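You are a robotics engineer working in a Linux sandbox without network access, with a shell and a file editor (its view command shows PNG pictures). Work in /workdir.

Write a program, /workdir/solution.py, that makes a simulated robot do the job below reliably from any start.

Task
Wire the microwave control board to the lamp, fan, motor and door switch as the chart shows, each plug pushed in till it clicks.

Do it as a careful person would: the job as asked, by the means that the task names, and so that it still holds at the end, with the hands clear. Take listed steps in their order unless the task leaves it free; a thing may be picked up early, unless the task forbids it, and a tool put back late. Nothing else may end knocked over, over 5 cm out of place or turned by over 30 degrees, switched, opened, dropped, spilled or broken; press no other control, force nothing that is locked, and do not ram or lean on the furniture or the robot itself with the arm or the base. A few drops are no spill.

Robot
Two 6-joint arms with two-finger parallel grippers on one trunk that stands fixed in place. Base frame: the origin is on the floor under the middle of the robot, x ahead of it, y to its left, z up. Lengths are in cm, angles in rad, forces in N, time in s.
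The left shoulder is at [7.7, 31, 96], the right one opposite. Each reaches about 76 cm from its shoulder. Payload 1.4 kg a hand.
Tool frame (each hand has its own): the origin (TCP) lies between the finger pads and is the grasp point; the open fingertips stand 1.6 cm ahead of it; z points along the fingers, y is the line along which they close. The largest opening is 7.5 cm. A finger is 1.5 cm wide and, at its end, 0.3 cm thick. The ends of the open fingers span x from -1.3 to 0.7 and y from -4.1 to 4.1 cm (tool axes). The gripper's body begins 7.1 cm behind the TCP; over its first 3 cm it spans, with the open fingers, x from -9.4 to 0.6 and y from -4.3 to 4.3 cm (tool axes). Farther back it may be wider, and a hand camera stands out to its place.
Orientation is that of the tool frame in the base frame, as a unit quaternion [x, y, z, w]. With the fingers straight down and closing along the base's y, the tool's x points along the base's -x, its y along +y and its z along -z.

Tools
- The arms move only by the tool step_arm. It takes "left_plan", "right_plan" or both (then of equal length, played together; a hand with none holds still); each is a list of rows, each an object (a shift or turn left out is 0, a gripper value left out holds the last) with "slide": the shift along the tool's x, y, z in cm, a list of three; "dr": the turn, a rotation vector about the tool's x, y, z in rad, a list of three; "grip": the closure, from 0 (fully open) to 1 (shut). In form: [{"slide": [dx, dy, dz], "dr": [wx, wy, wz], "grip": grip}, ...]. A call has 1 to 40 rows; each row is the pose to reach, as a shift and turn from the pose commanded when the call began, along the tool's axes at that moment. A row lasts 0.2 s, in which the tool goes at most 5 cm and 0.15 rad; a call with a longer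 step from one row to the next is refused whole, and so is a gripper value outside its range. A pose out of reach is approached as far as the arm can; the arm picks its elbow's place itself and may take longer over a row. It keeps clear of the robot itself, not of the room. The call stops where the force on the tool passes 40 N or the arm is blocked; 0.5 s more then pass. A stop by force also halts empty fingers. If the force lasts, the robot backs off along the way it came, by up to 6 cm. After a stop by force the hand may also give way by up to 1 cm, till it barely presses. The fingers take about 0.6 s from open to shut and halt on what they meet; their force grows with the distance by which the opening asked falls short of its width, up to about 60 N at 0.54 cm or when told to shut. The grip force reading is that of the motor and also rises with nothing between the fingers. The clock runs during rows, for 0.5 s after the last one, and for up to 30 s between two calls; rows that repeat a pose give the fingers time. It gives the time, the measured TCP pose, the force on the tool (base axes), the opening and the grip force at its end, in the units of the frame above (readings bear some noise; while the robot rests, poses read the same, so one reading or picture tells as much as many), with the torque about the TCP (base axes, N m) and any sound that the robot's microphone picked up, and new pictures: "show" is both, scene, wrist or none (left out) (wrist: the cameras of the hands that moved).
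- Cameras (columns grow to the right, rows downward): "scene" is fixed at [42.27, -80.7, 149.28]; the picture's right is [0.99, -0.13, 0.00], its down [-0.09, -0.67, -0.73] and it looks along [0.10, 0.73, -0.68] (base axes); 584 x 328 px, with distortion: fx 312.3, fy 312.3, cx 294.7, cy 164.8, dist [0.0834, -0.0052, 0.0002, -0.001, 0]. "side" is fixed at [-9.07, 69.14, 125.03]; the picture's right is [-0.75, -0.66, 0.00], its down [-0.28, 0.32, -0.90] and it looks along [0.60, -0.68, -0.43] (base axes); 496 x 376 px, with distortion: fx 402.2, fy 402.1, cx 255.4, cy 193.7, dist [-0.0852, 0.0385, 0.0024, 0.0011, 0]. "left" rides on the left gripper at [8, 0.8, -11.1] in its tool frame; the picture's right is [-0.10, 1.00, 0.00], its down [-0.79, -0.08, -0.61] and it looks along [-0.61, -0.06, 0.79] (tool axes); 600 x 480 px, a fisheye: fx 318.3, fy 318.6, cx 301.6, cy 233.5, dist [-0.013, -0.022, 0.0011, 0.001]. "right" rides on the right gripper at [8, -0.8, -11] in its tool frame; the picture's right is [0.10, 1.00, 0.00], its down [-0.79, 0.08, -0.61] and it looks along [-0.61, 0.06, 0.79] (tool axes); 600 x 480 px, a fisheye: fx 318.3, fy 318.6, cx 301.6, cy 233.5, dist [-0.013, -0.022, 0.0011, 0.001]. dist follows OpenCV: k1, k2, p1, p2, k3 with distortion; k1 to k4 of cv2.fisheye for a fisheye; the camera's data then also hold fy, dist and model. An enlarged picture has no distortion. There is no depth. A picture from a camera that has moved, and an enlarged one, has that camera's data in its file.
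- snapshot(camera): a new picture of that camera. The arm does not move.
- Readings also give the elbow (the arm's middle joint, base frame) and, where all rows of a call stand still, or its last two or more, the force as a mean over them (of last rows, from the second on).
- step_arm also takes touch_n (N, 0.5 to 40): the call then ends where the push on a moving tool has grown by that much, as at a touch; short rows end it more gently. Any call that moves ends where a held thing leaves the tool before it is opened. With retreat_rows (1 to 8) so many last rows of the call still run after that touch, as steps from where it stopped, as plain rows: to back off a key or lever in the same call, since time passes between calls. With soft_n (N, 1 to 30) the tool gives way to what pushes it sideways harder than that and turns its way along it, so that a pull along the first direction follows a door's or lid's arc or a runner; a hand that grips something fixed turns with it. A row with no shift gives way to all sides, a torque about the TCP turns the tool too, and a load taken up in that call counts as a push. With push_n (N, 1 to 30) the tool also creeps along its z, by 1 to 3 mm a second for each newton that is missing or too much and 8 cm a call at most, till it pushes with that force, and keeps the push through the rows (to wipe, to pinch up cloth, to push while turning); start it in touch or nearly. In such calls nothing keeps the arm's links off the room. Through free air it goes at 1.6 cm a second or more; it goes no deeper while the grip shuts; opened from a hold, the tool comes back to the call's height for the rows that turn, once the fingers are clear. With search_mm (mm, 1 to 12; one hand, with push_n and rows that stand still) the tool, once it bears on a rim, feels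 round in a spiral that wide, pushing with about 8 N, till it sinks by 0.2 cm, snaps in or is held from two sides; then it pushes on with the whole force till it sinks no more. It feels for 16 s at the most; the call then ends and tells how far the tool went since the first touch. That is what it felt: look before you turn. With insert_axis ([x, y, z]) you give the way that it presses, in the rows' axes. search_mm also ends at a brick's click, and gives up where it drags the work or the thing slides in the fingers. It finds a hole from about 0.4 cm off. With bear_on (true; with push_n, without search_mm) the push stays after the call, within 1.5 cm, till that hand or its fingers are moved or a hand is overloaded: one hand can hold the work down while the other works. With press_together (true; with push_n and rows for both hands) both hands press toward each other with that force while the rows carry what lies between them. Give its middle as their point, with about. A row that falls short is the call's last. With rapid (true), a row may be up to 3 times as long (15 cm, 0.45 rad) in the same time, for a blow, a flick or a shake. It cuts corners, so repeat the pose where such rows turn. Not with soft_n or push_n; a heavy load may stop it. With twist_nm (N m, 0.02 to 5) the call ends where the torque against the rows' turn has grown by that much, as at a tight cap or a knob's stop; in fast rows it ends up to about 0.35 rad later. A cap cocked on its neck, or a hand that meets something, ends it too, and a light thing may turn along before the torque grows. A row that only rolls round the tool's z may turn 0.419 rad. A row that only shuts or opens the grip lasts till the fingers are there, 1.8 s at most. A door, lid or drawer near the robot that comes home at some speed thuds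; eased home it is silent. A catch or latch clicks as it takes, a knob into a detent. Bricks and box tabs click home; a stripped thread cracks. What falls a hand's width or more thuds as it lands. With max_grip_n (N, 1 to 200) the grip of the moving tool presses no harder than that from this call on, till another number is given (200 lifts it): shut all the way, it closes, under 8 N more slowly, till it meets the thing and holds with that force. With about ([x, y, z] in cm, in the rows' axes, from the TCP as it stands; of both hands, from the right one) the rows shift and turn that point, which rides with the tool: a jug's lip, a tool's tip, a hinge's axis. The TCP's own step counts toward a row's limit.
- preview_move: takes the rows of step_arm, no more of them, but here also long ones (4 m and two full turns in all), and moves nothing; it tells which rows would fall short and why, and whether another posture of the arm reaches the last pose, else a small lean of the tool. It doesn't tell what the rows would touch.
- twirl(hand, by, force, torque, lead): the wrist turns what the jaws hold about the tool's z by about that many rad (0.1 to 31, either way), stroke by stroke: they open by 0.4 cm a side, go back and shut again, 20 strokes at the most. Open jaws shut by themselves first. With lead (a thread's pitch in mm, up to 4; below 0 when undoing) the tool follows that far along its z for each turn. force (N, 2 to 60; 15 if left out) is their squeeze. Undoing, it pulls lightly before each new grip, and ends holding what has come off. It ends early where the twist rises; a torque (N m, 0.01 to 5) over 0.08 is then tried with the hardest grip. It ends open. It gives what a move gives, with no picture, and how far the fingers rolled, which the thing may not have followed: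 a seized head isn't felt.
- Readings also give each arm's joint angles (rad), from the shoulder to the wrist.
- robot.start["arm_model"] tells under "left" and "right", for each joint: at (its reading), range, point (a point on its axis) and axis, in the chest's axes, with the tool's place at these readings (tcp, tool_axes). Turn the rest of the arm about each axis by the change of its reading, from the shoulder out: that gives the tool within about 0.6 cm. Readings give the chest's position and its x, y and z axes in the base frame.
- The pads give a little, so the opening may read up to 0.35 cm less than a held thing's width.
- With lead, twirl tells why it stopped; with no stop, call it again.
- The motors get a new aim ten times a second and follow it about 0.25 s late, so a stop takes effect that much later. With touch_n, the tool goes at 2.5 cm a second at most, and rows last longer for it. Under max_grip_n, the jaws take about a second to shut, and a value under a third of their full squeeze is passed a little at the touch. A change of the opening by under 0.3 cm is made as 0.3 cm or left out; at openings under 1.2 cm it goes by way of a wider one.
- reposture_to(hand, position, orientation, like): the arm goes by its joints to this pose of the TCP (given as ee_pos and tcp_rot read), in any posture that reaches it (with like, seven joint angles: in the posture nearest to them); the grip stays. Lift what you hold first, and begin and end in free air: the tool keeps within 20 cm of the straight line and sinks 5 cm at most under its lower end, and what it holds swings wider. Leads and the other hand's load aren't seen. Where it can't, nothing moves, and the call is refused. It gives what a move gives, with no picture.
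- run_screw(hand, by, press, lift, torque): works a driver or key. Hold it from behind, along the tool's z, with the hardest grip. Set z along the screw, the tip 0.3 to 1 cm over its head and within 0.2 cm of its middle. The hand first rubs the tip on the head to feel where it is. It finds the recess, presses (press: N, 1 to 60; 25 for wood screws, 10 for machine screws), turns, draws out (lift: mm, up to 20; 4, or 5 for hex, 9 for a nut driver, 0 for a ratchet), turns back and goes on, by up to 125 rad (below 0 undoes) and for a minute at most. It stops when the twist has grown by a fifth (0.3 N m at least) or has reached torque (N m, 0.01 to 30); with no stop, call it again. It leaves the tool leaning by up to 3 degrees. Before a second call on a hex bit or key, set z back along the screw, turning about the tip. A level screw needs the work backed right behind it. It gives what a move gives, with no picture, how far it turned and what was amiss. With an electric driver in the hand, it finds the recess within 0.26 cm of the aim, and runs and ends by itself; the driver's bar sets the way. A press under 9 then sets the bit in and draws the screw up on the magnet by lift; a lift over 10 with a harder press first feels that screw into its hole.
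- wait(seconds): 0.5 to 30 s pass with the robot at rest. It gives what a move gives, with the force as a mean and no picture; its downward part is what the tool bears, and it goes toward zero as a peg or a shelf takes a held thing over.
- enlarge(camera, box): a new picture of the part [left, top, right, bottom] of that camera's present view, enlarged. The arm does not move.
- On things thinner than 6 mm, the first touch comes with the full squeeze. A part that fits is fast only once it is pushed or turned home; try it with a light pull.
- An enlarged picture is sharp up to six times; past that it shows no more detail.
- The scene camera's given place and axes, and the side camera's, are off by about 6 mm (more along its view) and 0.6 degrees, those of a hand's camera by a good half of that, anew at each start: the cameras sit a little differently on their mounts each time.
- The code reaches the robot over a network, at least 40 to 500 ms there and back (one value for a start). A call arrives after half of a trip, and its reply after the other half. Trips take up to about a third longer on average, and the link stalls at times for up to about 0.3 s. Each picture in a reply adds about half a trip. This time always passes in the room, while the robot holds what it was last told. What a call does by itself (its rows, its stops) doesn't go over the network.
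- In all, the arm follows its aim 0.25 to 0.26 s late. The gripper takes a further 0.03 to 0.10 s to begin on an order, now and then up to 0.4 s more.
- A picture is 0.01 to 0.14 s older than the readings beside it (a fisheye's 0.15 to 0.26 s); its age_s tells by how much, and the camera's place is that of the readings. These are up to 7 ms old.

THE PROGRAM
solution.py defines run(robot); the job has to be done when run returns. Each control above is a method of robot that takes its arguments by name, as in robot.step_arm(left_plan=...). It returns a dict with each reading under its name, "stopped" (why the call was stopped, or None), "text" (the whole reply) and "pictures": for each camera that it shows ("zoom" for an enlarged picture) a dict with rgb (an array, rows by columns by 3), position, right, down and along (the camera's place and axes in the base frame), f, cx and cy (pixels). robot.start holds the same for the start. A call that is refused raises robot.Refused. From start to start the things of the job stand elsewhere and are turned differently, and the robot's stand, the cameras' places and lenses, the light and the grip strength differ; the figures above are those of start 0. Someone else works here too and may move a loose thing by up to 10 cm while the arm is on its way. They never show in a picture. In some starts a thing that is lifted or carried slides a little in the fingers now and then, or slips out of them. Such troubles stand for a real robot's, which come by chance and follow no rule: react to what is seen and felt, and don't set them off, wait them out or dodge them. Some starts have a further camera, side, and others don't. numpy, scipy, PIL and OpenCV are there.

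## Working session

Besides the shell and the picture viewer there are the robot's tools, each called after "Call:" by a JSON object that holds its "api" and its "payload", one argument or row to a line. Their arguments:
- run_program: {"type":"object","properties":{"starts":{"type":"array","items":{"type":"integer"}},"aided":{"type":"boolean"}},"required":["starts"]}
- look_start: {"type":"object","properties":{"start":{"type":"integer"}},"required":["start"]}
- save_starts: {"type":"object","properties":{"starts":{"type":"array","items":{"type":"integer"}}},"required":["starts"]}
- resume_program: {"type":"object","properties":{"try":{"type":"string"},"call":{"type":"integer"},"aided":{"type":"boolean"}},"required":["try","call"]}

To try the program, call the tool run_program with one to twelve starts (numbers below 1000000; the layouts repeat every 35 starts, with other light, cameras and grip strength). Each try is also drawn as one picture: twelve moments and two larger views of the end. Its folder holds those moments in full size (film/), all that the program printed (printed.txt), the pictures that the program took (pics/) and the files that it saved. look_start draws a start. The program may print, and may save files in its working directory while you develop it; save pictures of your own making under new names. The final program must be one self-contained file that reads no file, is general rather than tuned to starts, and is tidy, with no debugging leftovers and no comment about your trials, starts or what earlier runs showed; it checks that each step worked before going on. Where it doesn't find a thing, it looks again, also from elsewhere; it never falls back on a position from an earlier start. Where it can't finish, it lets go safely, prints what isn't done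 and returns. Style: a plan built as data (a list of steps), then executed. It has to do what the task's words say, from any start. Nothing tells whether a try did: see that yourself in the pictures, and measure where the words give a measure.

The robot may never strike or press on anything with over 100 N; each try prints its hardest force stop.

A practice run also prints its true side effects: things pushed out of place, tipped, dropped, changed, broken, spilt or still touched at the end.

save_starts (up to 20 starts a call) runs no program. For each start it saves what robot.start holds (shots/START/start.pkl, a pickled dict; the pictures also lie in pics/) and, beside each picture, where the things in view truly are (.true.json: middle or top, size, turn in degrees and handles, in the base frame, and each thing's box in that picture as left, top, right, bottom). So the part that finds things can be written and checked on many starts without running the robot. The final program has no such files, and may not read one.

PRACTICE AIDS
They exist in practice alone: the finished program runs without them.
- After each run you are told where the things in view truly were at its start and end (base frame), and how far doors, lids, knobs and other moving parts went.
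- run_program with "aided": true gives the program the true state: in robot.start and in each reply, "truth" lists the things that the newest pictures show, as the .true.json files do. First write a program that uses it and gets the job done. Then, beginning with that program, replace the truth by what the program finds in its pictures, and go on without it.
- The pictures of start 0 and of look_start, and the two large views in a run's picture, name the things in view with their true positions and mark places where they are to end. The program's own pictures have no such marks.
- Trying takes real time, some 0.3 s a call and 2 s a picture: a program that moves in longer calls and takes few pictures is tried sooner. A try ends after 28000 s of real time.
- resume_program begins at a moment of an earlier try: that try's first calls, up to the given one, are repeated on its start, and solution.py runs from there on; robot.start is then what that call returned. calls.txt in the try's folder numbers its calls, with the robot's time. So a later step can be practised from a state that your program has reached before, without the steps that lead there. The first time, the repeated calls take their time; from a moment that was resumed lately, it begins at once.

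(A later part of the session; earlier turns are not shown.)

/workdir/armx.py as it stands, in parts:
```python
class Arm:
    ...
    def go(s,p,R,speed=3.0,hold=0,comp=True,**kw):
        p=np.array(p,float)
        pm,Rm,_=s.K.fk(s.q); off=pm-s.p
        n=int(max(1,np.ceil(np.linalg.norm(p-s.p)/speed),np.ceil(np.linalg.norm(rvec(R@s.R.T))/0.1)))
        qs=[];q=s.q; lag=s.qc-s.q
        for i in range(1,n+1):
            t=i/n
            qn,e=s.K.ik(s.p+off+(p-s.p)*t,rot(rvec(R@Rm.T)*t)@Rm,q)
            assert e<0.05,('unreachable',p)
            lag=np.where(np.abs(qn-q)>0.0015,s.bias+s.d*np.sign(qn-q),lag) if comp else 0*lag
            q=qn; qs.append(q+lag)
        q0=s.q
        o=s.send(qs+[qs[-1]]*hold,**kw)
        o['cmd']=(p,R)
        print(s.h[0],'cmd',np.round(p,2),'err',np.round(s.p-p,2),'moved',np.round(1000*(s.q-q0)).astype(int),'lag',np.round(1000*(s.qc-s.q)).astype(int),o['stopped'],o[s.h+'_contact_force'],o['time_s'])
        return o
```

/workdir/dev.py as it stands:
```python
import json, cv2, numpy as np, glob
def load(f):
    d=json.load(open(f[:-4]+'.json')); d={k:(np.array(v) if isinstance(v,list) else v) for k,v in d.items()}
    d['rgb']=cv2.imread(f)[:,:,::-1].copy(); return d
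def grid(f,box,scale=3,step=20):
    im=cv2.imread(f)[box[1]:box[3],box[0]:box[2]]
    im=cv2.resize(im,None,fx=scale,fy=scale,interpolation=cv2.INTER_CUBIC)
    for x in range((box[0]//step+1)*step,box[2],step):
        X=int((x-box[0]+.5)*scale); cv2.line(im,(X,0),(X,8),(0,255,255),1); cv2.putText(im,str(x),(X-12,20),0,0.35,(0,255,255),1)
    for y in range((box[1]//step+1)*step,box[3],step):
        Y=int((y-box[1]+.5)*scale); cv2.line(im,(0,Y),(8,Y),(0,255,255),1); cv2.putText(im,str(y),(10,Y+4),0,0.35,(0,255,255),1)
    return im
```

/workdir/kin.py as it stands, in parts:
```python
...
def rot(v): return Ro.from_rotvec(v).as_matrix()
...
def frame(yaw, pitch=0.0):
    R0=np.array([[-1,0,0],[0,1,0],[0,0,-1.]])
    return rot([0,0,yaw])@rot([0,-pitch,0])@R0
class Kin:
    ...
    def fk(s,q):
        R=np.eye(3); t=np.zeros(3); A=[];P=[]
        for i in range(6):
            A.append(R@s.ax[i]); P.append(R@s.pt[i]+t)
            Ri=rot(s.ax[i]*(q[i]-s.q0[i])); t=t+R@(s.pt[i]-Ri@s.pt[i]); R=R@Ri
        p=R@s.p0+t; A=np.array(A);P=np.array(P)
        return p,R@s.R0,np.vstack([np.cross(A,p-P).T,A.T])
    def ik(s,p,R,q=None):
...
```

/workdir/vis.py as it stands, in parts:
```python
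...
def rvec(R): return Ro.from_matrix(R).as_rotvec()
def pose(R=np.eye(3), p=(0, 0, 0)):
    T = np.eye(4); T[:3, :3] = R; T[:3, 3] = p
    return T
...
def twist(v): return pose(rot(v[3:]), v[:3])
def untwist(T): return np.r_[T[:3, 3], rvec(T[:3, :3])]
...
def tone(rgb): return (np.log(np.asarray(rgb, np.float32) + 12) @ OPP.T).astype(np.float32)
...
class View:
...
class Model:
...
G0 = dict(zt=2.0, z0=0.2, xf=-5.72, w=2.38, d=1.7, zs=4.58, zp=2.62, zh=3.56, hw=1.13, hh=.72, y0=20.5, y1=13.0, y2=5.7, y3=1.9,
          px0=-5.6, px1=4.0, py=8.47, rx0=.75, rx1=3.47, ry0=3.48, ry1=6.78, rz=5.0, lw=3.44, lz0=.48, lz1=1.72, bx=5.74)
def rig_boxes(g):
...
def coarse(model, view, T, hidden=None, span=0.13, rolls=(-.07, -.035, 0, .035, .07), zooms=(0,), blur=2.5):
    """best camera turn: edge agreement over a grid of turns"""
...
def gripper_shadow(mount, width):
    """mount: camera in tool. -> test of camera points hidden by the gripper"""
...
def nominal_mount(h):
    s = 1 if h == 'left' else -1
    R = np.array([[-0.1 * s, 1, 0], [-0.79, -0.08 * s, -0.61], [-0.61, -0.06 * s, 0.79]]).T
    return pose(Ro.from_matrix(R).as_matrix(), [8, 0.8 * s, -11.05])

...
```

View /workdir/m.png

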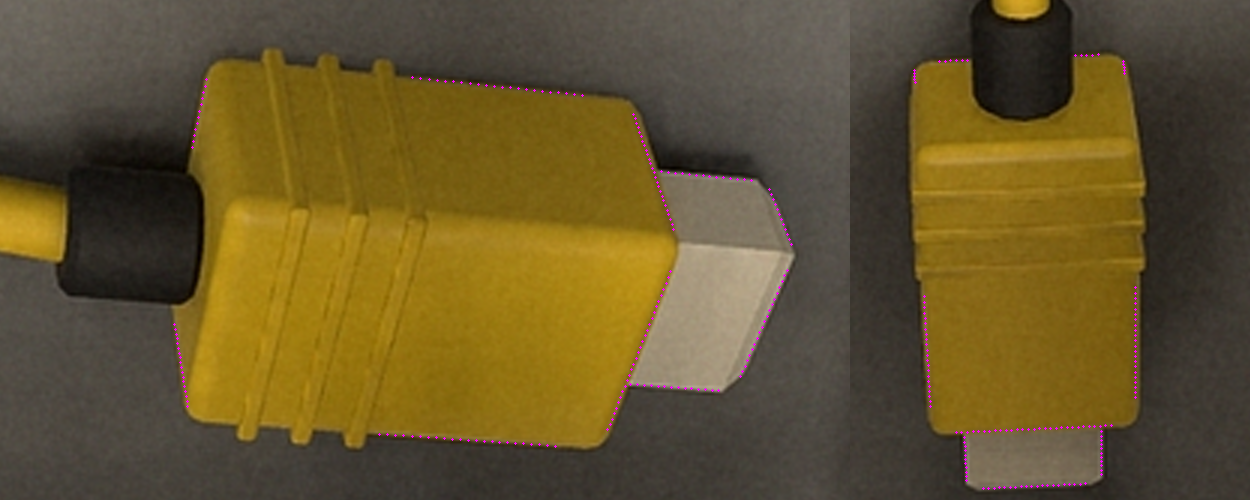

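```bash
cd /workdir
cat > exp.py <<'EOF'
import pickle
def run(robot):
    log=[]
    rng=np.random.default_rng(int(abs(robot.start['left_ee_pos'][0])*100))
    for h,s in (('left',1),('right',-1)):
        A=Arm(robot,h)
        def shot(tag,p,R,box=None,**kw):
            A.go(p,R,hold=3,**kw); o=robot.snapshot(camera=h)
            log.append(dict(tag=tag,h=h,q=A.q,qc=A.qc,o=A.o,pic=o['pictures'][h],truth=o.get('truth')))
            if box: log[-1]['zoom']=robot.enlarge(camera=h,box=box)['pictures']['zoom']
        shot('rig',[40,12*s,93],frame(0,0.45))
        shot('plugs',[46,36*s,94],frame(0,0.45))
        shot('tips',[38,30*s,84],frame(0,0.0),box=[200,150,400,250])
        n=0
        while n<7:
            p=np.array([rng.uniform(35,62),s*rng.uniform(-5,45),rng.uniform(80,88)])
            if p[0]>42: p[2]=max(p[2],85)
            if p[0]>44 and abs(p[1])<38: continue
            R=frame(-s*rng.uniform(-0.6,1.0)*(1 if abs(p[1])<25 else 0.6)-s*0.5*(abs(p[1])>30),rng.uniform(0.15,0.55))
            q,e=A.K.ik(p,R,A.q)
            if e>0.01 or q[2]<0.6 or abs(q[5])>1.8 or abs(q[3])>1.4: continue
            if A.p[0]>44 or p[0]>44: A.go([40,s*38,87],frame(0,0.4))
            shot('rand',p,R); n+=1
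        A.go([30,s*42,92],frame(0,0.3))
    pickle.dump(dict(log=log,start={k:v for k,v in robot.start.items() if k!='pictures'}),open('log.pkl','wb'))
EOF
sed -i 's/^        print(s.h\[0\]/        if 0: print(s.h[0]/' armx.py; cat kin.py armx.py exp.py > solution.py
```

```text
(no output)
```

Call:
{"api": "run_program", "payload": {
  "starts": [1,3,13,14,24,32],
  "aided": true
}}

```text
start 1: the program ran to its end; ended at 88 s after 50 calls; force stops 0; side effects: none; picture: runs/006_start1/film.png
truly, at the start (base frame, cm): yellow harness lead middle [55.6, 23.2, 74.2]; yellow harness plug middle [66.4, 23.0, 74.6], turned -104.0 degrees; yellow harness plug middle [65.2, 18.3, 74.6], turned -104.0 degrees; blue harness lead middle [52.6, 37.8, 74.2]; blue harness plug middle [62.3, 33.2, 74.6], turned -128.0 degrees; blue harness plug middle [59.3, 29.4, 74.6], turned -128.0 degrees; red harness lead middle [44.6, -52.0, 74.2]; red harness plug middle [51.8, -44.0, 74.6], turned -55.0 degrees; red harness plug middle [54.6, -47.9, 74.6], turned -55.0 degrees; green harness lead middle [51.7, -35.2, 74.2]; green harness plug middle [62.5, -35.5, 74.6], turned -105.0 degrees; green harness plug middle [61.3, -40.2, 74.6], turned -105.0 degrees; test rig middle [55.3, -8.6, 77.6], turned -99.0 degrees
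truly, at the end (base frame, cm): yellow harness lead middle [55.6, 23.2, 74.2]; yellow harness plug middle [66.4, 23.0, 74.6], turned -104.0 degrees; yellow harness plug middle [65.2, 18.3, 74.6], turned -104.0 degrees; blue harness lead middle [52.6, 37.8, 74.2]; blue harness plug middle [62.3, 33.2, 74.6], turned -128.0 degrees; blue harness plug middle [59.3, 29.4, 74.6], turned -128.0 degrees; red harness lead middle [44.6, -52.0, 74.2]; red harness plug middle [51.8, -44.0, 74.6], turned -55.0 degrees; red harness plug middle [54.6, -47.9, 74.6], turned -55.0 degrees; green harness lead middle [51.7, -35.2, 74.2]; green harness plug middle [62.5, -35.5, 74.6], turned -105.0 degrees; green harness plug middle [61.3, -40.2, 74.6], turned -105.0 degrees; test rig middle [55.3, -8.6, 77.6], turned -99.0 degrees

start 3: the program crashed; ended at 15 s after 12 calls; force stops 0; side effects: none; picture: runs/006_start3/film.png
truly, at the start (base frame, cm): yellow harness lead middle [49.2, 40.0, 74.2]; yellow harness plug middle [59.7, 37.3, 74.6], turned -117.0 degrees; yellow harness plug middle [57.5, 33.1, 74.6], turned -117.0 degrees; blue harness lead middle [55.0, 35.5, 74.4]; blue harness plug middle [65.2, 36.9, 74.6], turned -93.0 degrees; blue harness plug middle [65.0, 32.1, 74.6], turned -93.0 degrees; red harness lead middle [33.5, -26.2, 74.2]; red harness plug middle [43.9, -23.6, 74.6], turned -89.0 degrees; red harness plug middle [44.0, -28.4, 74.6], turned -89.0 degrees; green harness lead middle [44.5, -27.3, 74.3]; green harness plug middle [55.5, -28.7, 74.6], turned -122.0 degrees; green harness plug middle [52.9, -32.8, 74.6], turned -122.0 degrees; test rig middle [51.6, 3.7, 77.6], turned -89.0 degrees
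truly, at the end (base frame, cm): yellow harness lead middle [49.2, 40.0, 74.2]; yellow harness plug middle [59.7, 37.3, 74.6], turned -117.0 degrees; yellow harness plug middle [57.5, 33.1, 74.6], turned -117.0 degrees; blue harness lead middle [55.0, 35.5, 74.4]; blue harness plug middle [65.2, 36.9, 74.6], turned -93.0 degrees; blue harness plug middle [65.0, 32.1, 74.6], turned -93.0 degrees; red harness lead middle [33.5, -26.2, 74.2]; red harness plug middle [43.9, -23.6, 74.6], turned -89.0 degrees; red harness plug middle [44.0, -28.4, 74.6], turned -89.0 degrees; green harness lead middle [44.5, -27.3, 74.3]; green harness plug middle [55.5, -28.7, 74.6], turned -122.0 degrees; green harness plug middle [52.9, -32.8, 74.6], turned -122.0 degrees; test rig middle [51.6, 3.7, 77.6], turned -89.0 degrees; wiring chart middle [72.3, -0.7, 87.3], turned -89.0 degrees
Traceback (most recent call last):
  File "solution.py", line 90, in run
    shot('rand',p,R); n+=1
    ~~~~^^^^^^^^^^^^
  File "solution.py", line 75, in shot
    A.go(p,R,hold=3,**kw); o=robot.snapshot(camera=h)
    ~~~~^^^^^^^^^^^^^^^^^
  File "solution.py", line 64, in go
    o=s.send(qs+[qs[-1]]*hold,**kw)
  File "solution.py", line 49, in send
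    o=s.r.step_arm(**{s.h+'_plan':rows},**kw)
Refused: row 1 steps farther than a row can; nothing moved

start 13: the program ran to its end; ended at 80 s after 48 calls; force stops 0; side effects: none; picture: runs/006_start13/film.png
truly, at the start (base frame, cm): yellow harness lead middle [65.2, 38.1, 74.2]; yellow harness plug middle [75.9, 37.3, 74.6], turned -107.0 degrees; yellow harness plug middle [74.5, 32.7, 74.6], turned -107.0 degrees; blue harness lead middle [53.0, 47.3, 74.2]; blue harness plug middle [62.6, 52.1, 74.6], turned -77.0 degrees; blue harness plug middle [63.7, 47.4, 74.6], turned -77.0 degrees; red harness lead middle [59.4, -23.7, 74.2]; red harness plug middle [69.1, -28.4, 74.6], turned -129.0 degrees; red harness plug middle [66.1, -32.1, 74.6], turned -129.0 degrees; green harness lead middle [50.8, -18.7, 74.3]; green harness plug middle [62.0, -19.3, 74.6], turned -106.0 degrees; green harness plug middle [59.8, -23.7, 74.7], turned -100.0 degrees
truly, at the end (base frame, cm): yellow harness lead middle [65.2, 38.1, 74.2]; yellow harness plug middle [75.9, 37.3, 74.6], turned -107.0 degrees; yellow harness plug middle [74.5, 32.7, 74.6], turned -107.0 degrees; blue harness lead middle [53.0, 47.3, 74.2]; blue harness plug middle [62.6, 52.1, 74.6], turned -77.0 degrees; blue harness plug middle [63.7, 47.4, 74.6], turned -77.0 degrees; red harness lead middle [59.4, -23.7, 74.2]; red harness plug middle [69.1, -28.4, 74.6], turned -129.0 degrees; red harness plug middle [66.1, -32.1, 74.6], turned -129.0 degrees; green harness lead middle [50.8, -18.7, 74.3]; green harness plug middle [62.0, -19.3, 74.6], turned -106.0 degrees; green harness plug middle [59.8, -23.7, 74.7], turned -100.0 degrees; test rig middle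 [52.2, 7.4, 77.7], turned -96.0 degrees

start 14: the program crashed; ended at 20 s after 14 calls; force stops 0; side effects: none; picture: runs/006_start14/film.png
truly, at the start (base frame, cm): yellow harness lead middle [59.5, 20.9, 74.2]; yellow harness plug middle [68.6, 26.7, 74.6], turned -70.0 degrees; yellow harness plug middle [70.2, 22.2, 74.6], turned -70.0 degrees; blue harness lead middle [35.7, 45.9, 74.2]; blue harness plug middle [45.4, 41.4, 74.6], turned -128.0 degrees; blue harness plug middle [42.5, 37.6, 74.6], turned -128.0 degrees; red harness lead middle [41.2, -31.6, 74.4]; red harness plug middle [51.5, -28.6, 74.6], turned -87.0 degrees; red harness plug middle [51.8, -33.4, 74.6], turned -86.0 degrees; green harness lead middle [47.2, -27.8, 74.2]; green harness plug middle [57.5, -24.5, 74.6], turned -85.0 degrees; green harness plug middle [57.8, -29.3, 74.6], turned -85.0 degrees; test rig middle [54.8, 2.1, 77.7], turned -83.0 degrees
truly, at the end (base frame, cm): yellow harness lead middle [59.5, 20.9, 74.2]; yellow harness plug middle [68.6, 26.7, 74.6], turned -70.0 degrees; yellow harness plug middle [70.2, 22.2, 74.6], turned -70.0 degrees; blue harness lead middle [35.7, 45.9, 74.2]; blue harness plug middle [45.4, 41.4, 74.6], turned -128.0 degrees; blue harness plug middle [42.5, 37.6, 74.6], turned -128.0 degrees; red harness lead middle [41.2, -31.6, 74.4]; red harness plug middle [51.5, -28.6, 74.6], turned -87.0 degrees; red harness plug middle [51.8, -33.4, 74.6], turned -86.0 degrees; green harness lead middle [47.2, -27.8, 74.2]; green harness plug middle [57.5, -24.5, 74.6], turned -85.0 degrees; green harness plug middle [57.8, -29.3, 74.6], turned -85.0 degrees; test rig middle [54.8, 2.1, 77.7], turned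 -83.0 degrees; wiring chart middle [76.7, -5.9, 87.3], turned -88.0 degrees
Traceback (most recent call last):
  File "solution.py", line 90, in run
    shot('rand',p,R); n+=1
    ~~~~^^^^^^^^^^^^
  File "solution.py", line 75, in shot
    A.go(p,R,hold=3,**kw); o=robot.snapshot(camera=h)
    ~~~~^^^^^^^^^^^^^^^^^
  File "solution.py", line 64, in go
    o=s.send(qs+[qs[-1]]*hold,**kw)
  File "solution.py", line 49, in send
    o=s.r.step_arm(**{s.h+'_plan':rows},**kw)
Refused: row 1 steps farther than a row can; nothing moved

start 24: the program crashed; ended at 15 s after 12 calls; force stops 0; side effects: none; picture: runs/006_start24/film.png
truly, at the start (base frame, cm): yellow harness lead middle [39.9, 34.2, 74.3]; yellow harness plug middle [50.5, 34.5, 74.7], turned -103.0 degrees; yellow harness plug middle [50.1, 30.7, 74.6], turned -97.0 degrees; blue harness lead middle [47.5, 40.9, 74.4]; blue harness plug middle [55.1, 48.7, 74.6], turned -57.0 degrees; blue harness plug middle [57.4, 44.5, 74.6], turned -58.0 degrees; red harness lead middle [37.7, -32.3, 74.2]; red harness plug middle [48.3, -33.4, 74.6], turned -109.0 degrees; red harness plug middle [46.8, -38.0, 74.6], turned -109.0 degrees; green harness lead middle [43.7, -30.0, 74.4]; green harness plug middle [53.3, -26.7, 74.6], turned -73.0 degrees; green harness plug middle [54.7, -31.3, 74.6], turned -73.0 degrees; test rig middle [50.3, 2.4, 77.6], turned -90.0 degrees; wiring chart middle [70.1, 4.7, 87.3], turned -89.0 degrees
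truly, at the end (base frame, cm): yellow harness lead middle [39.9, 34.2, 74.3]; yellow harness plug middle [50.5, 34.5, 74.7], turned -103.0 degrees; yellow harness plug middle [50.1, 30.7, 74.6], turned -97.0 degrees; blue harness lead middle [47.5, 40.9, 74.4]; blue harness plug middle [55.1, 48.7, 74.6], turned -57.0 degrees; blue harness plug middle [57.4, 44.5, 74.6], turned -58.0 degrees; red harness lead middle [37.7, -32.3, 74.2]; red harness plug middle [48.3, -33.4, 74.6], turned -109.0 degrees; red harness plug middle [46.8, -38.0, 74.6], turned -109.0 degrees; green harness lead middle [43.7, -30.0, 74.4]; green harness plug middle [53.3, -26.7, 74.6], turned -73.0 degrees; green harness plug middle [54.7, -31.3, 74.6], turned -73.0 degrees; test rig middle [50.3, 2.4, 77.6], turned -90.0 degrees; wiring chart middle [70.1, 4.7, 87.3], turned -89.0 degrees
Traceback (most recent call last):
  File "solution.py", line 90, in run
    shot('rand',p,R); n+=1
    ~~~~^^^^^^^^^^^^
  File "solution.py", line 75, in shot
    A.go(p,R,hold=3,**kw); o=robot.snapshot(camera=h)
    ~~~~^^^^^^^^^^^^^^^^^
  File "solution.py", line 64, in go
    o=s.send(qs+[qs[-1]]*hold,**kw)
  File "solution.py", line 49, in send
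    o=s.r.step_arm(**{s.h+'_plan':rows},**kw)
Refused: row 1 steps farther than a row can; nothing moved

start 32: the program crashed; ended at 47 s after 32 calls; force stops 0; side effects: none; picture: runs/006_start32/film.png
truly, at the start (base frame, cm): yellow harness lead middle [37.9, 17.7, 74.2]; yellow harness plug middle [45.0, 25.8, 74.7], turned -54.0 degrees; yellow harness plug middle [47.8, 21.9, 74.6], turned -54.0 degrees; blue harness lead middle [50.1, 26.5, 74.3]; blue harness plug middle [58.4, 26.5, 74.6], turned -70.0 degrees; blue harness plug middle [60.0, 21.9, 74.6], turned -70.0 degrees; red harness lead middle [43.2, -49.6, 74.2]; red harness plug middle [52.3, -43.9, 74.6], turned -71.0 degrees; red harness plug middle [53.9, -48.4, 74.6], turned -71.0 degrees; green harness lead middle [49.9, -34.1, 74.2]; green harness plug middle [60.3, -37.1, 74.6], turned -119.0 degrees; green harness plug middle [57.9, -41.3, 74.6], turned -119.0 degrees; test rig middle [53.2, -7.6, 77.7], turned -100.0 degrees
truly, at the end (base frame, cm): yellow harness lead middle [37.9, 17.7, 74.2]; yellow harness plug middle [45.0, 25.8, 74.7], turned -54.0 degrees; yellow harness plug middle [47.8, 21.9, 74.6], turned -54.0 degrees; blue harness lead middle [50.1, 26.5, 74.3]; blue harness plug middle [58.4, 26.5, 74.6], turned -70.0 degrees; blue harness plug middle [60.0, 21.9, 74.6], turned -70.0 degrees; red harness lead middle [43.2, -49.6, 74.2]; red harness plug middle [52.3, -43.9, 74.6], turned -71.0 degrees; red harness plug middle [53.9, -48.4, 74.6], turned -71.0 degrees; green harness lead middle [49.9, -34.1, 74.2]; green harness plug middle [60.3, -37.1, 74.6], turned -119.0 degrees; green harness plug middle [57.9, -41.3, 74.6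], turned -119.0 degrees; test rig middle [53.2, -7.6, 77.7], turned -100.0 degrees; wiring chart middle [76.4, -6.8, 87.3], turned -94.0 degrees
Traceback (most recent call last):
  File "solution.py", line 90, in run
    shot('rand',p,R); n+=1
    ~~~~^^^^^^^^^^^^
  File "solution.py", line 75, in shot
    A.go(p,R,hold=3,**kw); o=robot.snapshot(camera=h)
    ~~~~^^^^^^^^^^^^^^^^^
  File "solution.py", line 64, in go
    o=s.send(qs+[qs[-1]]*hold,**kw)
  File "solution.py", line 49, in send
    o=s.r.step_arm(**{s.h+'_plan':rows},**kw)
Refused: row 1 steps farther than a row can; nothing moved
```

```bash
ls /workdir/runs
```

```text
003_start0
004_start0
005_start0
006_start1
006_start13
006_start14
006_start24
006_start3
006_start32
```

```bash
cd /workdir; cat > t2.py <<'EOF'
from dev import *; from vis import *; from kin import Kin; import time, pickle
from scipy.optimize import least_squares
rig=Model(rig_boxes(G0),0.35)
for run,tr in (('006_start1',(55.3,-8.6,-9)),('006_start13',(52.2,7.4,-6))):
    D=pickle.load(open(f'runs/{run}/log.pkl','rb'))
    Trig=pose(rot([0,0,np.radians(tr[2])]),[tr[0],tr[1],74])
    for h in ('left','right'):
        K=Kin(D['start'],h); data=[]; hid=gripper_shadow(nominal_mount(h),7.5)
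        for L in D['log']:
            if L['h']!=h: continue
            v=View(L['pic'])
            T,sc=coarse(rig,v,inv(v.T)@Trig,hid,zooms=(-1,0,1))
            T,q,H=fit(rig,[v],T,[3,3,3,.2,.2,.2],hidden=hid)
            E=Trig@inv(T); sd=np.sqrt(np.diag(inv(H)))*.5
            print(h[0],L['tag'],np.round(L['o'][h+'_ee_pos']),round(sc,2),round(q,2),len(fit.r),(E[:3,3]-v.T[:3,3]).round(2),np.degrees(rvec(E[:3,:3]@v.T[:3,:3].T)).round(1),np.degrees(sd[4]).round(2),(1000*(L['qc']-L['q'])).round().astype(int))
            if q>0.55: data.append((L['q'],v.T,E,H,T))
        def res(x):
            r=[]
            for q,Tr,E,H,T in data:
                p,R,J=K.fk(q); dq=x[:6].copy()
                tau=J[2]/40
                dq[1]+=x[12]*tau[1]; dq[2]+=x[13]*tau[2]
                p2,R2,_=K.fk(q+dq)
                P=pose(R2,p2)@inv(pose(R,p))@Tr@twist(x[6:12]); d=untwist(inv(P)@E)
                r+=list(d*[1,1,1,57/3,57/3,57/3])
            return np.r_[r,x[:6]*1,x[6:9]*.3,x[9:12]*20,x[12:]*1]
        s=least_squares(res,np.zeros(14),loss='soft_l1',f_scale=.2)
        print('  dq deg',np.degrees(s.x[:6]).round(1),'mount',s.x[6:9].round(2),np.degrees(s.x[9:12]).round(1),'sag',np.degrees(s.x[12:]).round(1),'rms',(s.fun[:-14].reshape(-1,6).std(0)*[1,1,1,3,3,3]).round(2))
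EOF
python3 t2.py | sed 's/  */ /g'
```

```text
l rig [40. 12. 93.] 0.24 0.75 823 [-0.71 0.44 0.43] [2.6 2.6 0.1] 0.13 [ 3 14 -11 -15 11 14]
l plugs [46. 36. 94.] 0.16 0.67 383 [-1.09 -0.46 1.09] [-0.1 3.3 0.2] 0.18 [ 1 16 -16 13 -8 -11]
l tips [37. 30. 84.] 0.16 0.68 388 [-0.02 -0.25 1.51] [0.1 2.9 0.1] 0.23 [ 6 18 7 6 10 10]
l rand [43. 28. 85.] 0.15 0.74 589 [-0.97 0.04 0.75] [0.6 3.6 0.5] 0.18 [ 8 -21 15 -18 -11 -8]
l rand [40. -2. 85.] 0.21 0.81 429 [0.19 1.05 0.99] [3.6 2.2 0.3] 0.21 [ 0 30 -37 27 -8 -12]
l rand [37. 43. 88.] 0.08 0.54 429 [-1.17 -0.34 0.36] [-1.8 2.4 0.4] 0.25 [ -3 13 -15 12 -10 -10]
l rand [43. 13. 85.] 0.15 0.67 412 [-0.16 0.56 1.21] [1.9 2.9 0. ] 0.28 [ -3 32 -31 13 8 7]Traceback (most recent call last):
  File "/workdir/t2.py", line 13, in <module>
    T,q,H=fit(rig,[v],T,[3,3,3,.2,.2,.2],hidden=hid)
          ~~~^^^^^^^^^^^^^^^^^^^^^^^^^^^^^^^^^^^^^^^
  File "/workdir/vis.py", line 110, in fit
    e, n, found, ins = find_edges(v, T, P, side, step, reach * sc)
                       ~~~~~~~~~~^^^^^^^^^^^^^^^^^^^^^^^^^^^^^^^^^
  File "/workdir/vis.py", line 88, in find_edges
    prof = sum(view.sample(view.tone, pts + (t * k * w)[:, None]) for k in (-1, 0, 1)) / 3
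           ~~~^^^^^^^^^^^^^^^^^^^^^^^^^^^^^^^^^^^^^^^^^^^^^^^^^^^^^^^^^^^^^^^^^^^^^^^^
  File "/workdir/vis.py", line 88, in <genexpr>
    prof = sum(view.sample(view.tone, pts + (t * k * w)[:, None]) for k in (-1, 0, 1)) / 3
               ~~~~~~~~~~~^^^^^^^^^^^^^^^^^^^^^^^^^^^^^^^^^^^^^^^
  File "/workdir/vis.py", line 42, in sample
    return cv2.remap(img, uv[..., 0], uv[..., 1], cv2.INTER_LINEAR, borderMode=cv2.BORDER_REPLICATE)
           ~~~~~~~~~^^^^^^^^^^^^^^^^^^^^^^^^^^^^^^^^^^^^^^^^^^^^^^^^^^^^^^^^^^^^^^^^^^^^^^^^^^^^^^^^
cv2.error: OpenCV(4.12.0) /io/opencv/modules/imgproc/src/imgwarp.cpp:1703: error: (-215:Assertion failed) !_map1.empty() in function 'remap'
```

```bash
cd /workdir; sed -i 's/^            T,q,H=fit(rig,\[v\],T,\[3,3,3,.2,.2,.2\],hidden=hid)/            try: T,q,H=fit(rig,[v],T,[3,3,3,.2,.2,.2],hidden=hid)\n            except Exception: continue/' t2.py; python3 t2.py 2>&1| sed 's/  */ /g' | tail -n +8
```

```text
l rand [40. 13. 88.] 0.21 0.74 682 [-0.6 0.67 0.52] [2.2 2.4 0.1] 0.19 [ 2 12 3 -6 5 9]
l rand [39. 12. 85.] 0.26 0.92 723 [-0.48 0.15 0.53] [2.9 2.8 0.3] 0.12 [ 7 16 -16 9 13 13]
 dq deg [-0.7 0.7 -3.4 4.1 0.7 -0.5] mount [-0.4 0.27 -0.29] [-0.2 -0.1 -0. ] sag [-0. -3.3] rms [0.35 0.21 0.09 0.4 0.22 0.2 ]
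r rig [ 40. -12. 92.] 0.21 0.67 771 [ 0.7 -1.38 -0.02] [-2.3 2.1 3.6] 0.14 [ 7 14 2 -1 16 13]
r plugs [ 46. -36. 94.] 0.12 0.45 492 [ 0.54 -0.53 0.13] [-0.6 2.2 3.1] 0.12 [ -1 18 -10 1 -10 -8]
r tips [ 38. -30. 83.] 0.1 0.51 264 [ 1.85 -0.71 1.3 ] [0.7 4.9 3.3] 0.35 [ 0 2 12 6 10 8]
r rand [ 36. -22. 87.] 0.18 0.69 266 [ 1.3 -1.09 0.4 ] [-0.8 3.1 4. ] 0.39 [ 0 -22 17 -7 10 7]
r rand [ 56. -39. 85.] 0.33 0.81 164 [ 0.88 -0.65 -0.1 ] [1. 2.4 3.3] 0.12 [ 2 36 -42 17 13 -10]
r rand [ 60. -41. 85.] 0.23 0.78 137 [ 0.97 -0.51 -0.54] [0.7 2.2 3.2] 0.16 [ 2 19 -20 14 -15 -13]
r rand [ 52. -38. 85.] 0.33 0.84 237 [ 1.05 -0.5 -0.18] [0.1 1.6 3. ] 0.11 [ 5 16 -8 9 -12 -9]
r rand [43. 1. 85.] 0.22 0.75 618 [ 0.66 -1.1 -0.03] [-2.6 1.7 3.6] 0.12 [ -3 27 -25 12 -7 6]
r rand [ 40. -10. 80.] 0.27 0.93 359 [ 0.8 -1.14 -0.08] [-2.4 1.7 3.7] 0.14 [ -2 -15 -3 -10 -12 -12]
r rand [39. 2. 86.] 0.26 0.79 456 [ 1.08 -1.03 0.07] [-2.7 1.5 3.4] 0.19 [ 0 26 -21 6 -8 10]
 dq deg [ 0.3 3. -3. 2.8 -0.1 -3.3] mount [-0.73 0.62 0.42] [-0.7 0.1 0.2] sag [ 0.9 -2.2] rms [0.14 0.16 0.16 0.24 0.36 0.37]
l rig [40. 12. 93.] 0.2 0.71 827 [ 0.31 0.71 -0.2 ] [ 2.8 2.2 -0.7] 0.11 [ -1 19 -22 -14 13 3]
l plugs [46. 36. 94.] 0.17 0.65 519 [ 0.19 -0.22 0.18] [ 0.5 2.9 -0.6] 0.16 [ 1 13 -13 10 -8 -7]
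l tips [37. 30. 84.] 0.16 0.75 389 [1.17 0.16 0.1 ] [-0. 2.9 -1.2] 0.25 [ 2 20 3 10 9 3]
l rand [39. 28. 87.] 0.3 0.88 683 [ 0.15 0.02 -0.06] [ 1.4 3.1 -0.4] 0.11 [ 7 -17 14 -18 14 7]
l rand [38. 6. 85.] 0.21 0.91 888 [ 0.56 0.87 -0.24] [ 3.2 1.9 -0.6] 0.14 [ 5 20 -23 20 -5 -5]
l rand [36. 38. 83.] 0.16 0.63 454 [ 0.31 -0.32 0.28] [-0.1 3. -0.3] 0.36 [ 7 13 -12 7 -8 -1]
l rand [52. 39. 85.] 0.16 0.62 74 [0.84 0.08 0.25] [ 0. 3.3 -0.7] 0.26 [ 5 24 -23 11 -12 -8]
l rand [48. 42. 85.] 0.12 0.58 465 [ 0.55 -0.39 0.39] [ 0.1 3.4 -0.7] 0.15 [ -2 26 -18 6 -12 -4]
l rand [51. 42. 85.] 0.1 0.42 482 [ 0.58 -0.33 0.27] [-0.2 3.1 -0.8] 0.14 [ -5 26 -20 14 -13 -8]
l rand [35. 15. 82.] 0.24 0.96 357 [ 0.59 0.62 -0.1 ] [ 2.3 2.1 -0.6] 0.17 [ 5 24 -24 -9 -6 -5]
 dq deg [ 0.2 3.5 -3.8 2.6 1.2 -0.8] mount [0.14 0.49 0.5 ] [-0.2 -0.3 -0.2] sag [ 2.2 -4.3] rms [0.45 0.28 0.19 0.33 0.33 0.3 ]
r rig [ 40. -12. 93.] 0.18 0.63 690 [ 0.24 -0.88 -0.48] [-3.9 2.8 1.9] 0.11 [ 3 13 -14 -15 16 9]
r plugs [ 46. -36. 94.] 0.12 0.51 206 [ 0.06 0.03 -0.22] [-0.8 4.3 1.6] 0.15 [ -4 23 -21 8 -15 -14]
r tips [ 37. -30. 84.] 0.1 0.51 326 [ 1.03 -0.09 0.37] [-0.5 4.6 2.6] 0.31 [ 5 17 -3 15 10 12]
r rand [ 37. -30. 85.] 0.2 0.84 315 [-0.07 -0.22 -0.53] [-1.5 3.7 1.7] 0.24 [ 10 -18 9 -12 16 13]
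r rand [36. 4. 88.] 0.15 0.82 857 [ 0.69 -1.22 -0.61] [-5.3 1.4 1.8] 0.1 [ 4 28 -25 12 17 10]
r rand [ 42. -26. 86.] 0.15 0.73 360 [ 0.07 -0.19 0.05] [-2.3 3.9 2.1] 0.16 [ -1 15 -12 7 -8 -8]
r rand [36. 3. 82.] 0.22 0.82 331 [ 1.01 -1.27 -0.18] [-5. 0.7 1.6] 0.1 [ 0 19 -14 13 -12 -5]
r rand [ 38. -28. 85.] 0.52 0.89 17 [ 1.66 -0.15 -0.78] [-0.6 4.8 3.4] 2.29 [ -3 18 -14 6 9 -7]
r rand [ 36. -15. 84.] 0.21 0.82 573 [ 0.49 -0.72 -0.15] [-3.5 3.8 1.9] 0.14 [ 5 17 -18 10 12 13]
r rand [ 42. -41. 85.] 0.58 0.65 46 [ 1.31 -0.98 0.42] [0.1 4.8 3.2] 1.02 [ -6 24 -28 17 -20 -15]
 dq deg [-0.4 5.9 -8. 4. 1.8 -2.6] mount [-0.02 -0.05 0.04] [-0.1 0.7 0.4] sag [ 2.8 -7.4] rms [0.51 0.35 0.51 0.58 0.78 0.43]
```

```bash
cd /workdir; cat > t3.py <<'EOF'
from dev import *; from vis import *; from kin import Kin; import time, pickle
rig=Model(rig_boxes(G0),0.35)
log=pickle.load(open('runs/005_start0/log.pkl','rb')); K=Kin(pickle.load(open('shots/0/start.pkl','rb')),'left')
Trig=pose(rot([0,0,np.radians(-8)]),[51.8,-3.4,74]); M=nominal_mount('left'); hid=gripper_shadow(M,7.5)
for o in log[9:35]:
    q=np.array(o['left_joint angles'])[[0,1,3,4,5,6]]; p,R,J=K.fk(q)
    s=''
    if o.get('pictures'):
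        v=View(o['pictures']['left']); T,sc=coarse(rig,v,inv(v.T)@Trig,hid,zooms=(-1,0,1)); T,qq,H=fit(rig,[v],T,[3,3,3,.2,.2,.2],hidden=hid)
        E=Trig@inv(T)@inv(M); F=v.T@inv(M); s=f'{qq:.2f} {(E[:3,3]-F[:3,3]).round(2)} {np.degrees(rvec(E[:3,:3]@F[:3,:3].T)).round(2)}'
    print((q*1000).astype(int),o['left_ee_pos'],(p-o['left_ee_pos']).round(2),s)
EOF
python3 t3.py | sed 's/  */ /g'
```

```text
Traceback (most recent call last):
  File "/workdir/t3.py", line 3, in <module>
    log=pickle.load(open('runs/005_start0/log.pkl','rb')); K=Kin(pickle.load(open('shots/0/start.pkl','rb')),'left')
                    ~~~~^^^^^^^^^^^^^^^^^^^^^^^^^^^^^^^^
FileNotFoundError: [Errno 2] No such file or directory: 'runs/005_start0/log.pkl'
```

```bash
cd /workdir; cat > t4.py <<'EOF'
from dev import *; from vis import *; import pickle
S={}
for i in range(35):
    s=pickle.load(open(f'shots/{i}/start.pkl','rb'))
    for h in ('left','right'):
        v=View(s['pictures'][h]); t=v.tone
        ok=(t[...,0]>0.6*np.log(75))&(np.hypot(t[...,1],t[...,2])<0.3)
        g=np.median(t[ok],0); c=t-g
        for th in json.load(open(f'shots/{i}/pics/000_{h}.true.json'))['things']:
            if 'plug' in th['name'] and (th['centre'][1]>0)==(h=='left'):
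                l,tp,r,b=th['box']; x,y=(l+r)//2,(tp+b)//2
                if 2<x<598 and 2<y<478:
                    m=np.median(c[y-1:y+2,x-1:x+2].reshape(-1,3),0)
                    if np.hypot(m[1],m[2])>.3: S.setdefault(th['name'].split()[0],[]).append([m[0],np.degrees(np.arctan2(m[2],m[1])),np.hypot(m[1],m[2])])
        S.setdefault('grey',[]).append(g)
np.set_printoptions(suppress=True)
for k,v in S.items(): print(k,len(v),np.percentile(v,[2,50,98],axis=0).T.round(2).tolist())
for k,p in PAINT.items():
    m=tone(p)-tone(PAINT['table']); print(k,m[0].round(2),np.degrees(np.arctan2(m[2],m[1])).round(),np.hypot(m[1],m[2]).round(2))
v=View(load('runs/004_start0/pics/002_zoom.png')); g=v.tone[150,300]
for n,(x,y) in dict(wood=(290,335),woodf=(280,275),pcb=(250,375),relay=(210,425),relayf=(210,395),sock=(360,345),sockf=(360,298)).items():
    m=v.tone[y-2:y+3,x-2:x+3].mean((0,1))-g; print(n,m[0].round(2),np.degrees(np.arctan2(m[2],m[1])).round(),np.hypot(m[1],m[2]).round(2))
EOF
python3 t4.py
```

```text
Traceback (most recent call last):
  File "/workdir/t4.py", line 11, in <module>
    l,tp,r,b=th['box']; x,y=(l+r)//2,(tp+b)//2
             ~~^^^^^^^
KeyError: 'box'
```

```bash
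cd /workdir; sed -i "s/if 'plug' in th\['name'\] and/if 'box' in th and 'plug' in th['name'] and/" t4.py; python3 t4.py
```

```text
blue 57 [[-0.29, -0.18, -0.13], [-119.12, -117.8, -116.13], [0.61, 0.66, 0.7]]
grey 70 [[2.83, 2.92, 3.03], [-0.01, 0.03, 0.06], [0.02, 0.08, 0.12]]
red 62 [[-0.45, -0.3, -0.23], [31.85, 33.79, 35.21], [0.76, 0.94, 1.0]]
green 30 [[-0.4, -0.24, -0.2], [151.07, 153.58, 157.01], [0.38, 0.44, 0.47]]
yellow 41 [[-0.21, 0.02, 0.07], [82.78, 84.07, 87.44], [0.77, 1.08, 1.18]]
table 0.0 0.0 0.0
wood -0.1 68.0 0.59
pcb -0.51 178.0 0.83
white 0.22 74.0 0.05
black -0.72 -62.0 0.02
relay -0.36 -115.0 0.8
yellow -0.18 85.0 1.52
blue -0.32 -120.0 1.05
red -0.46 31.0 1.26
green -0.41 170.0 0.75
label 0.11 62.0 0.02
wood 0.28 68.0 0.39
woodf -0.19 67.0 0.4
pcb -0.13 170.0 0.47
relay 0.08 -115.0 0.48
relayf -0.39 -128.0 0.52
sock 0.48 75.0 0.11
sockf 0.12 71.0 0.09
```

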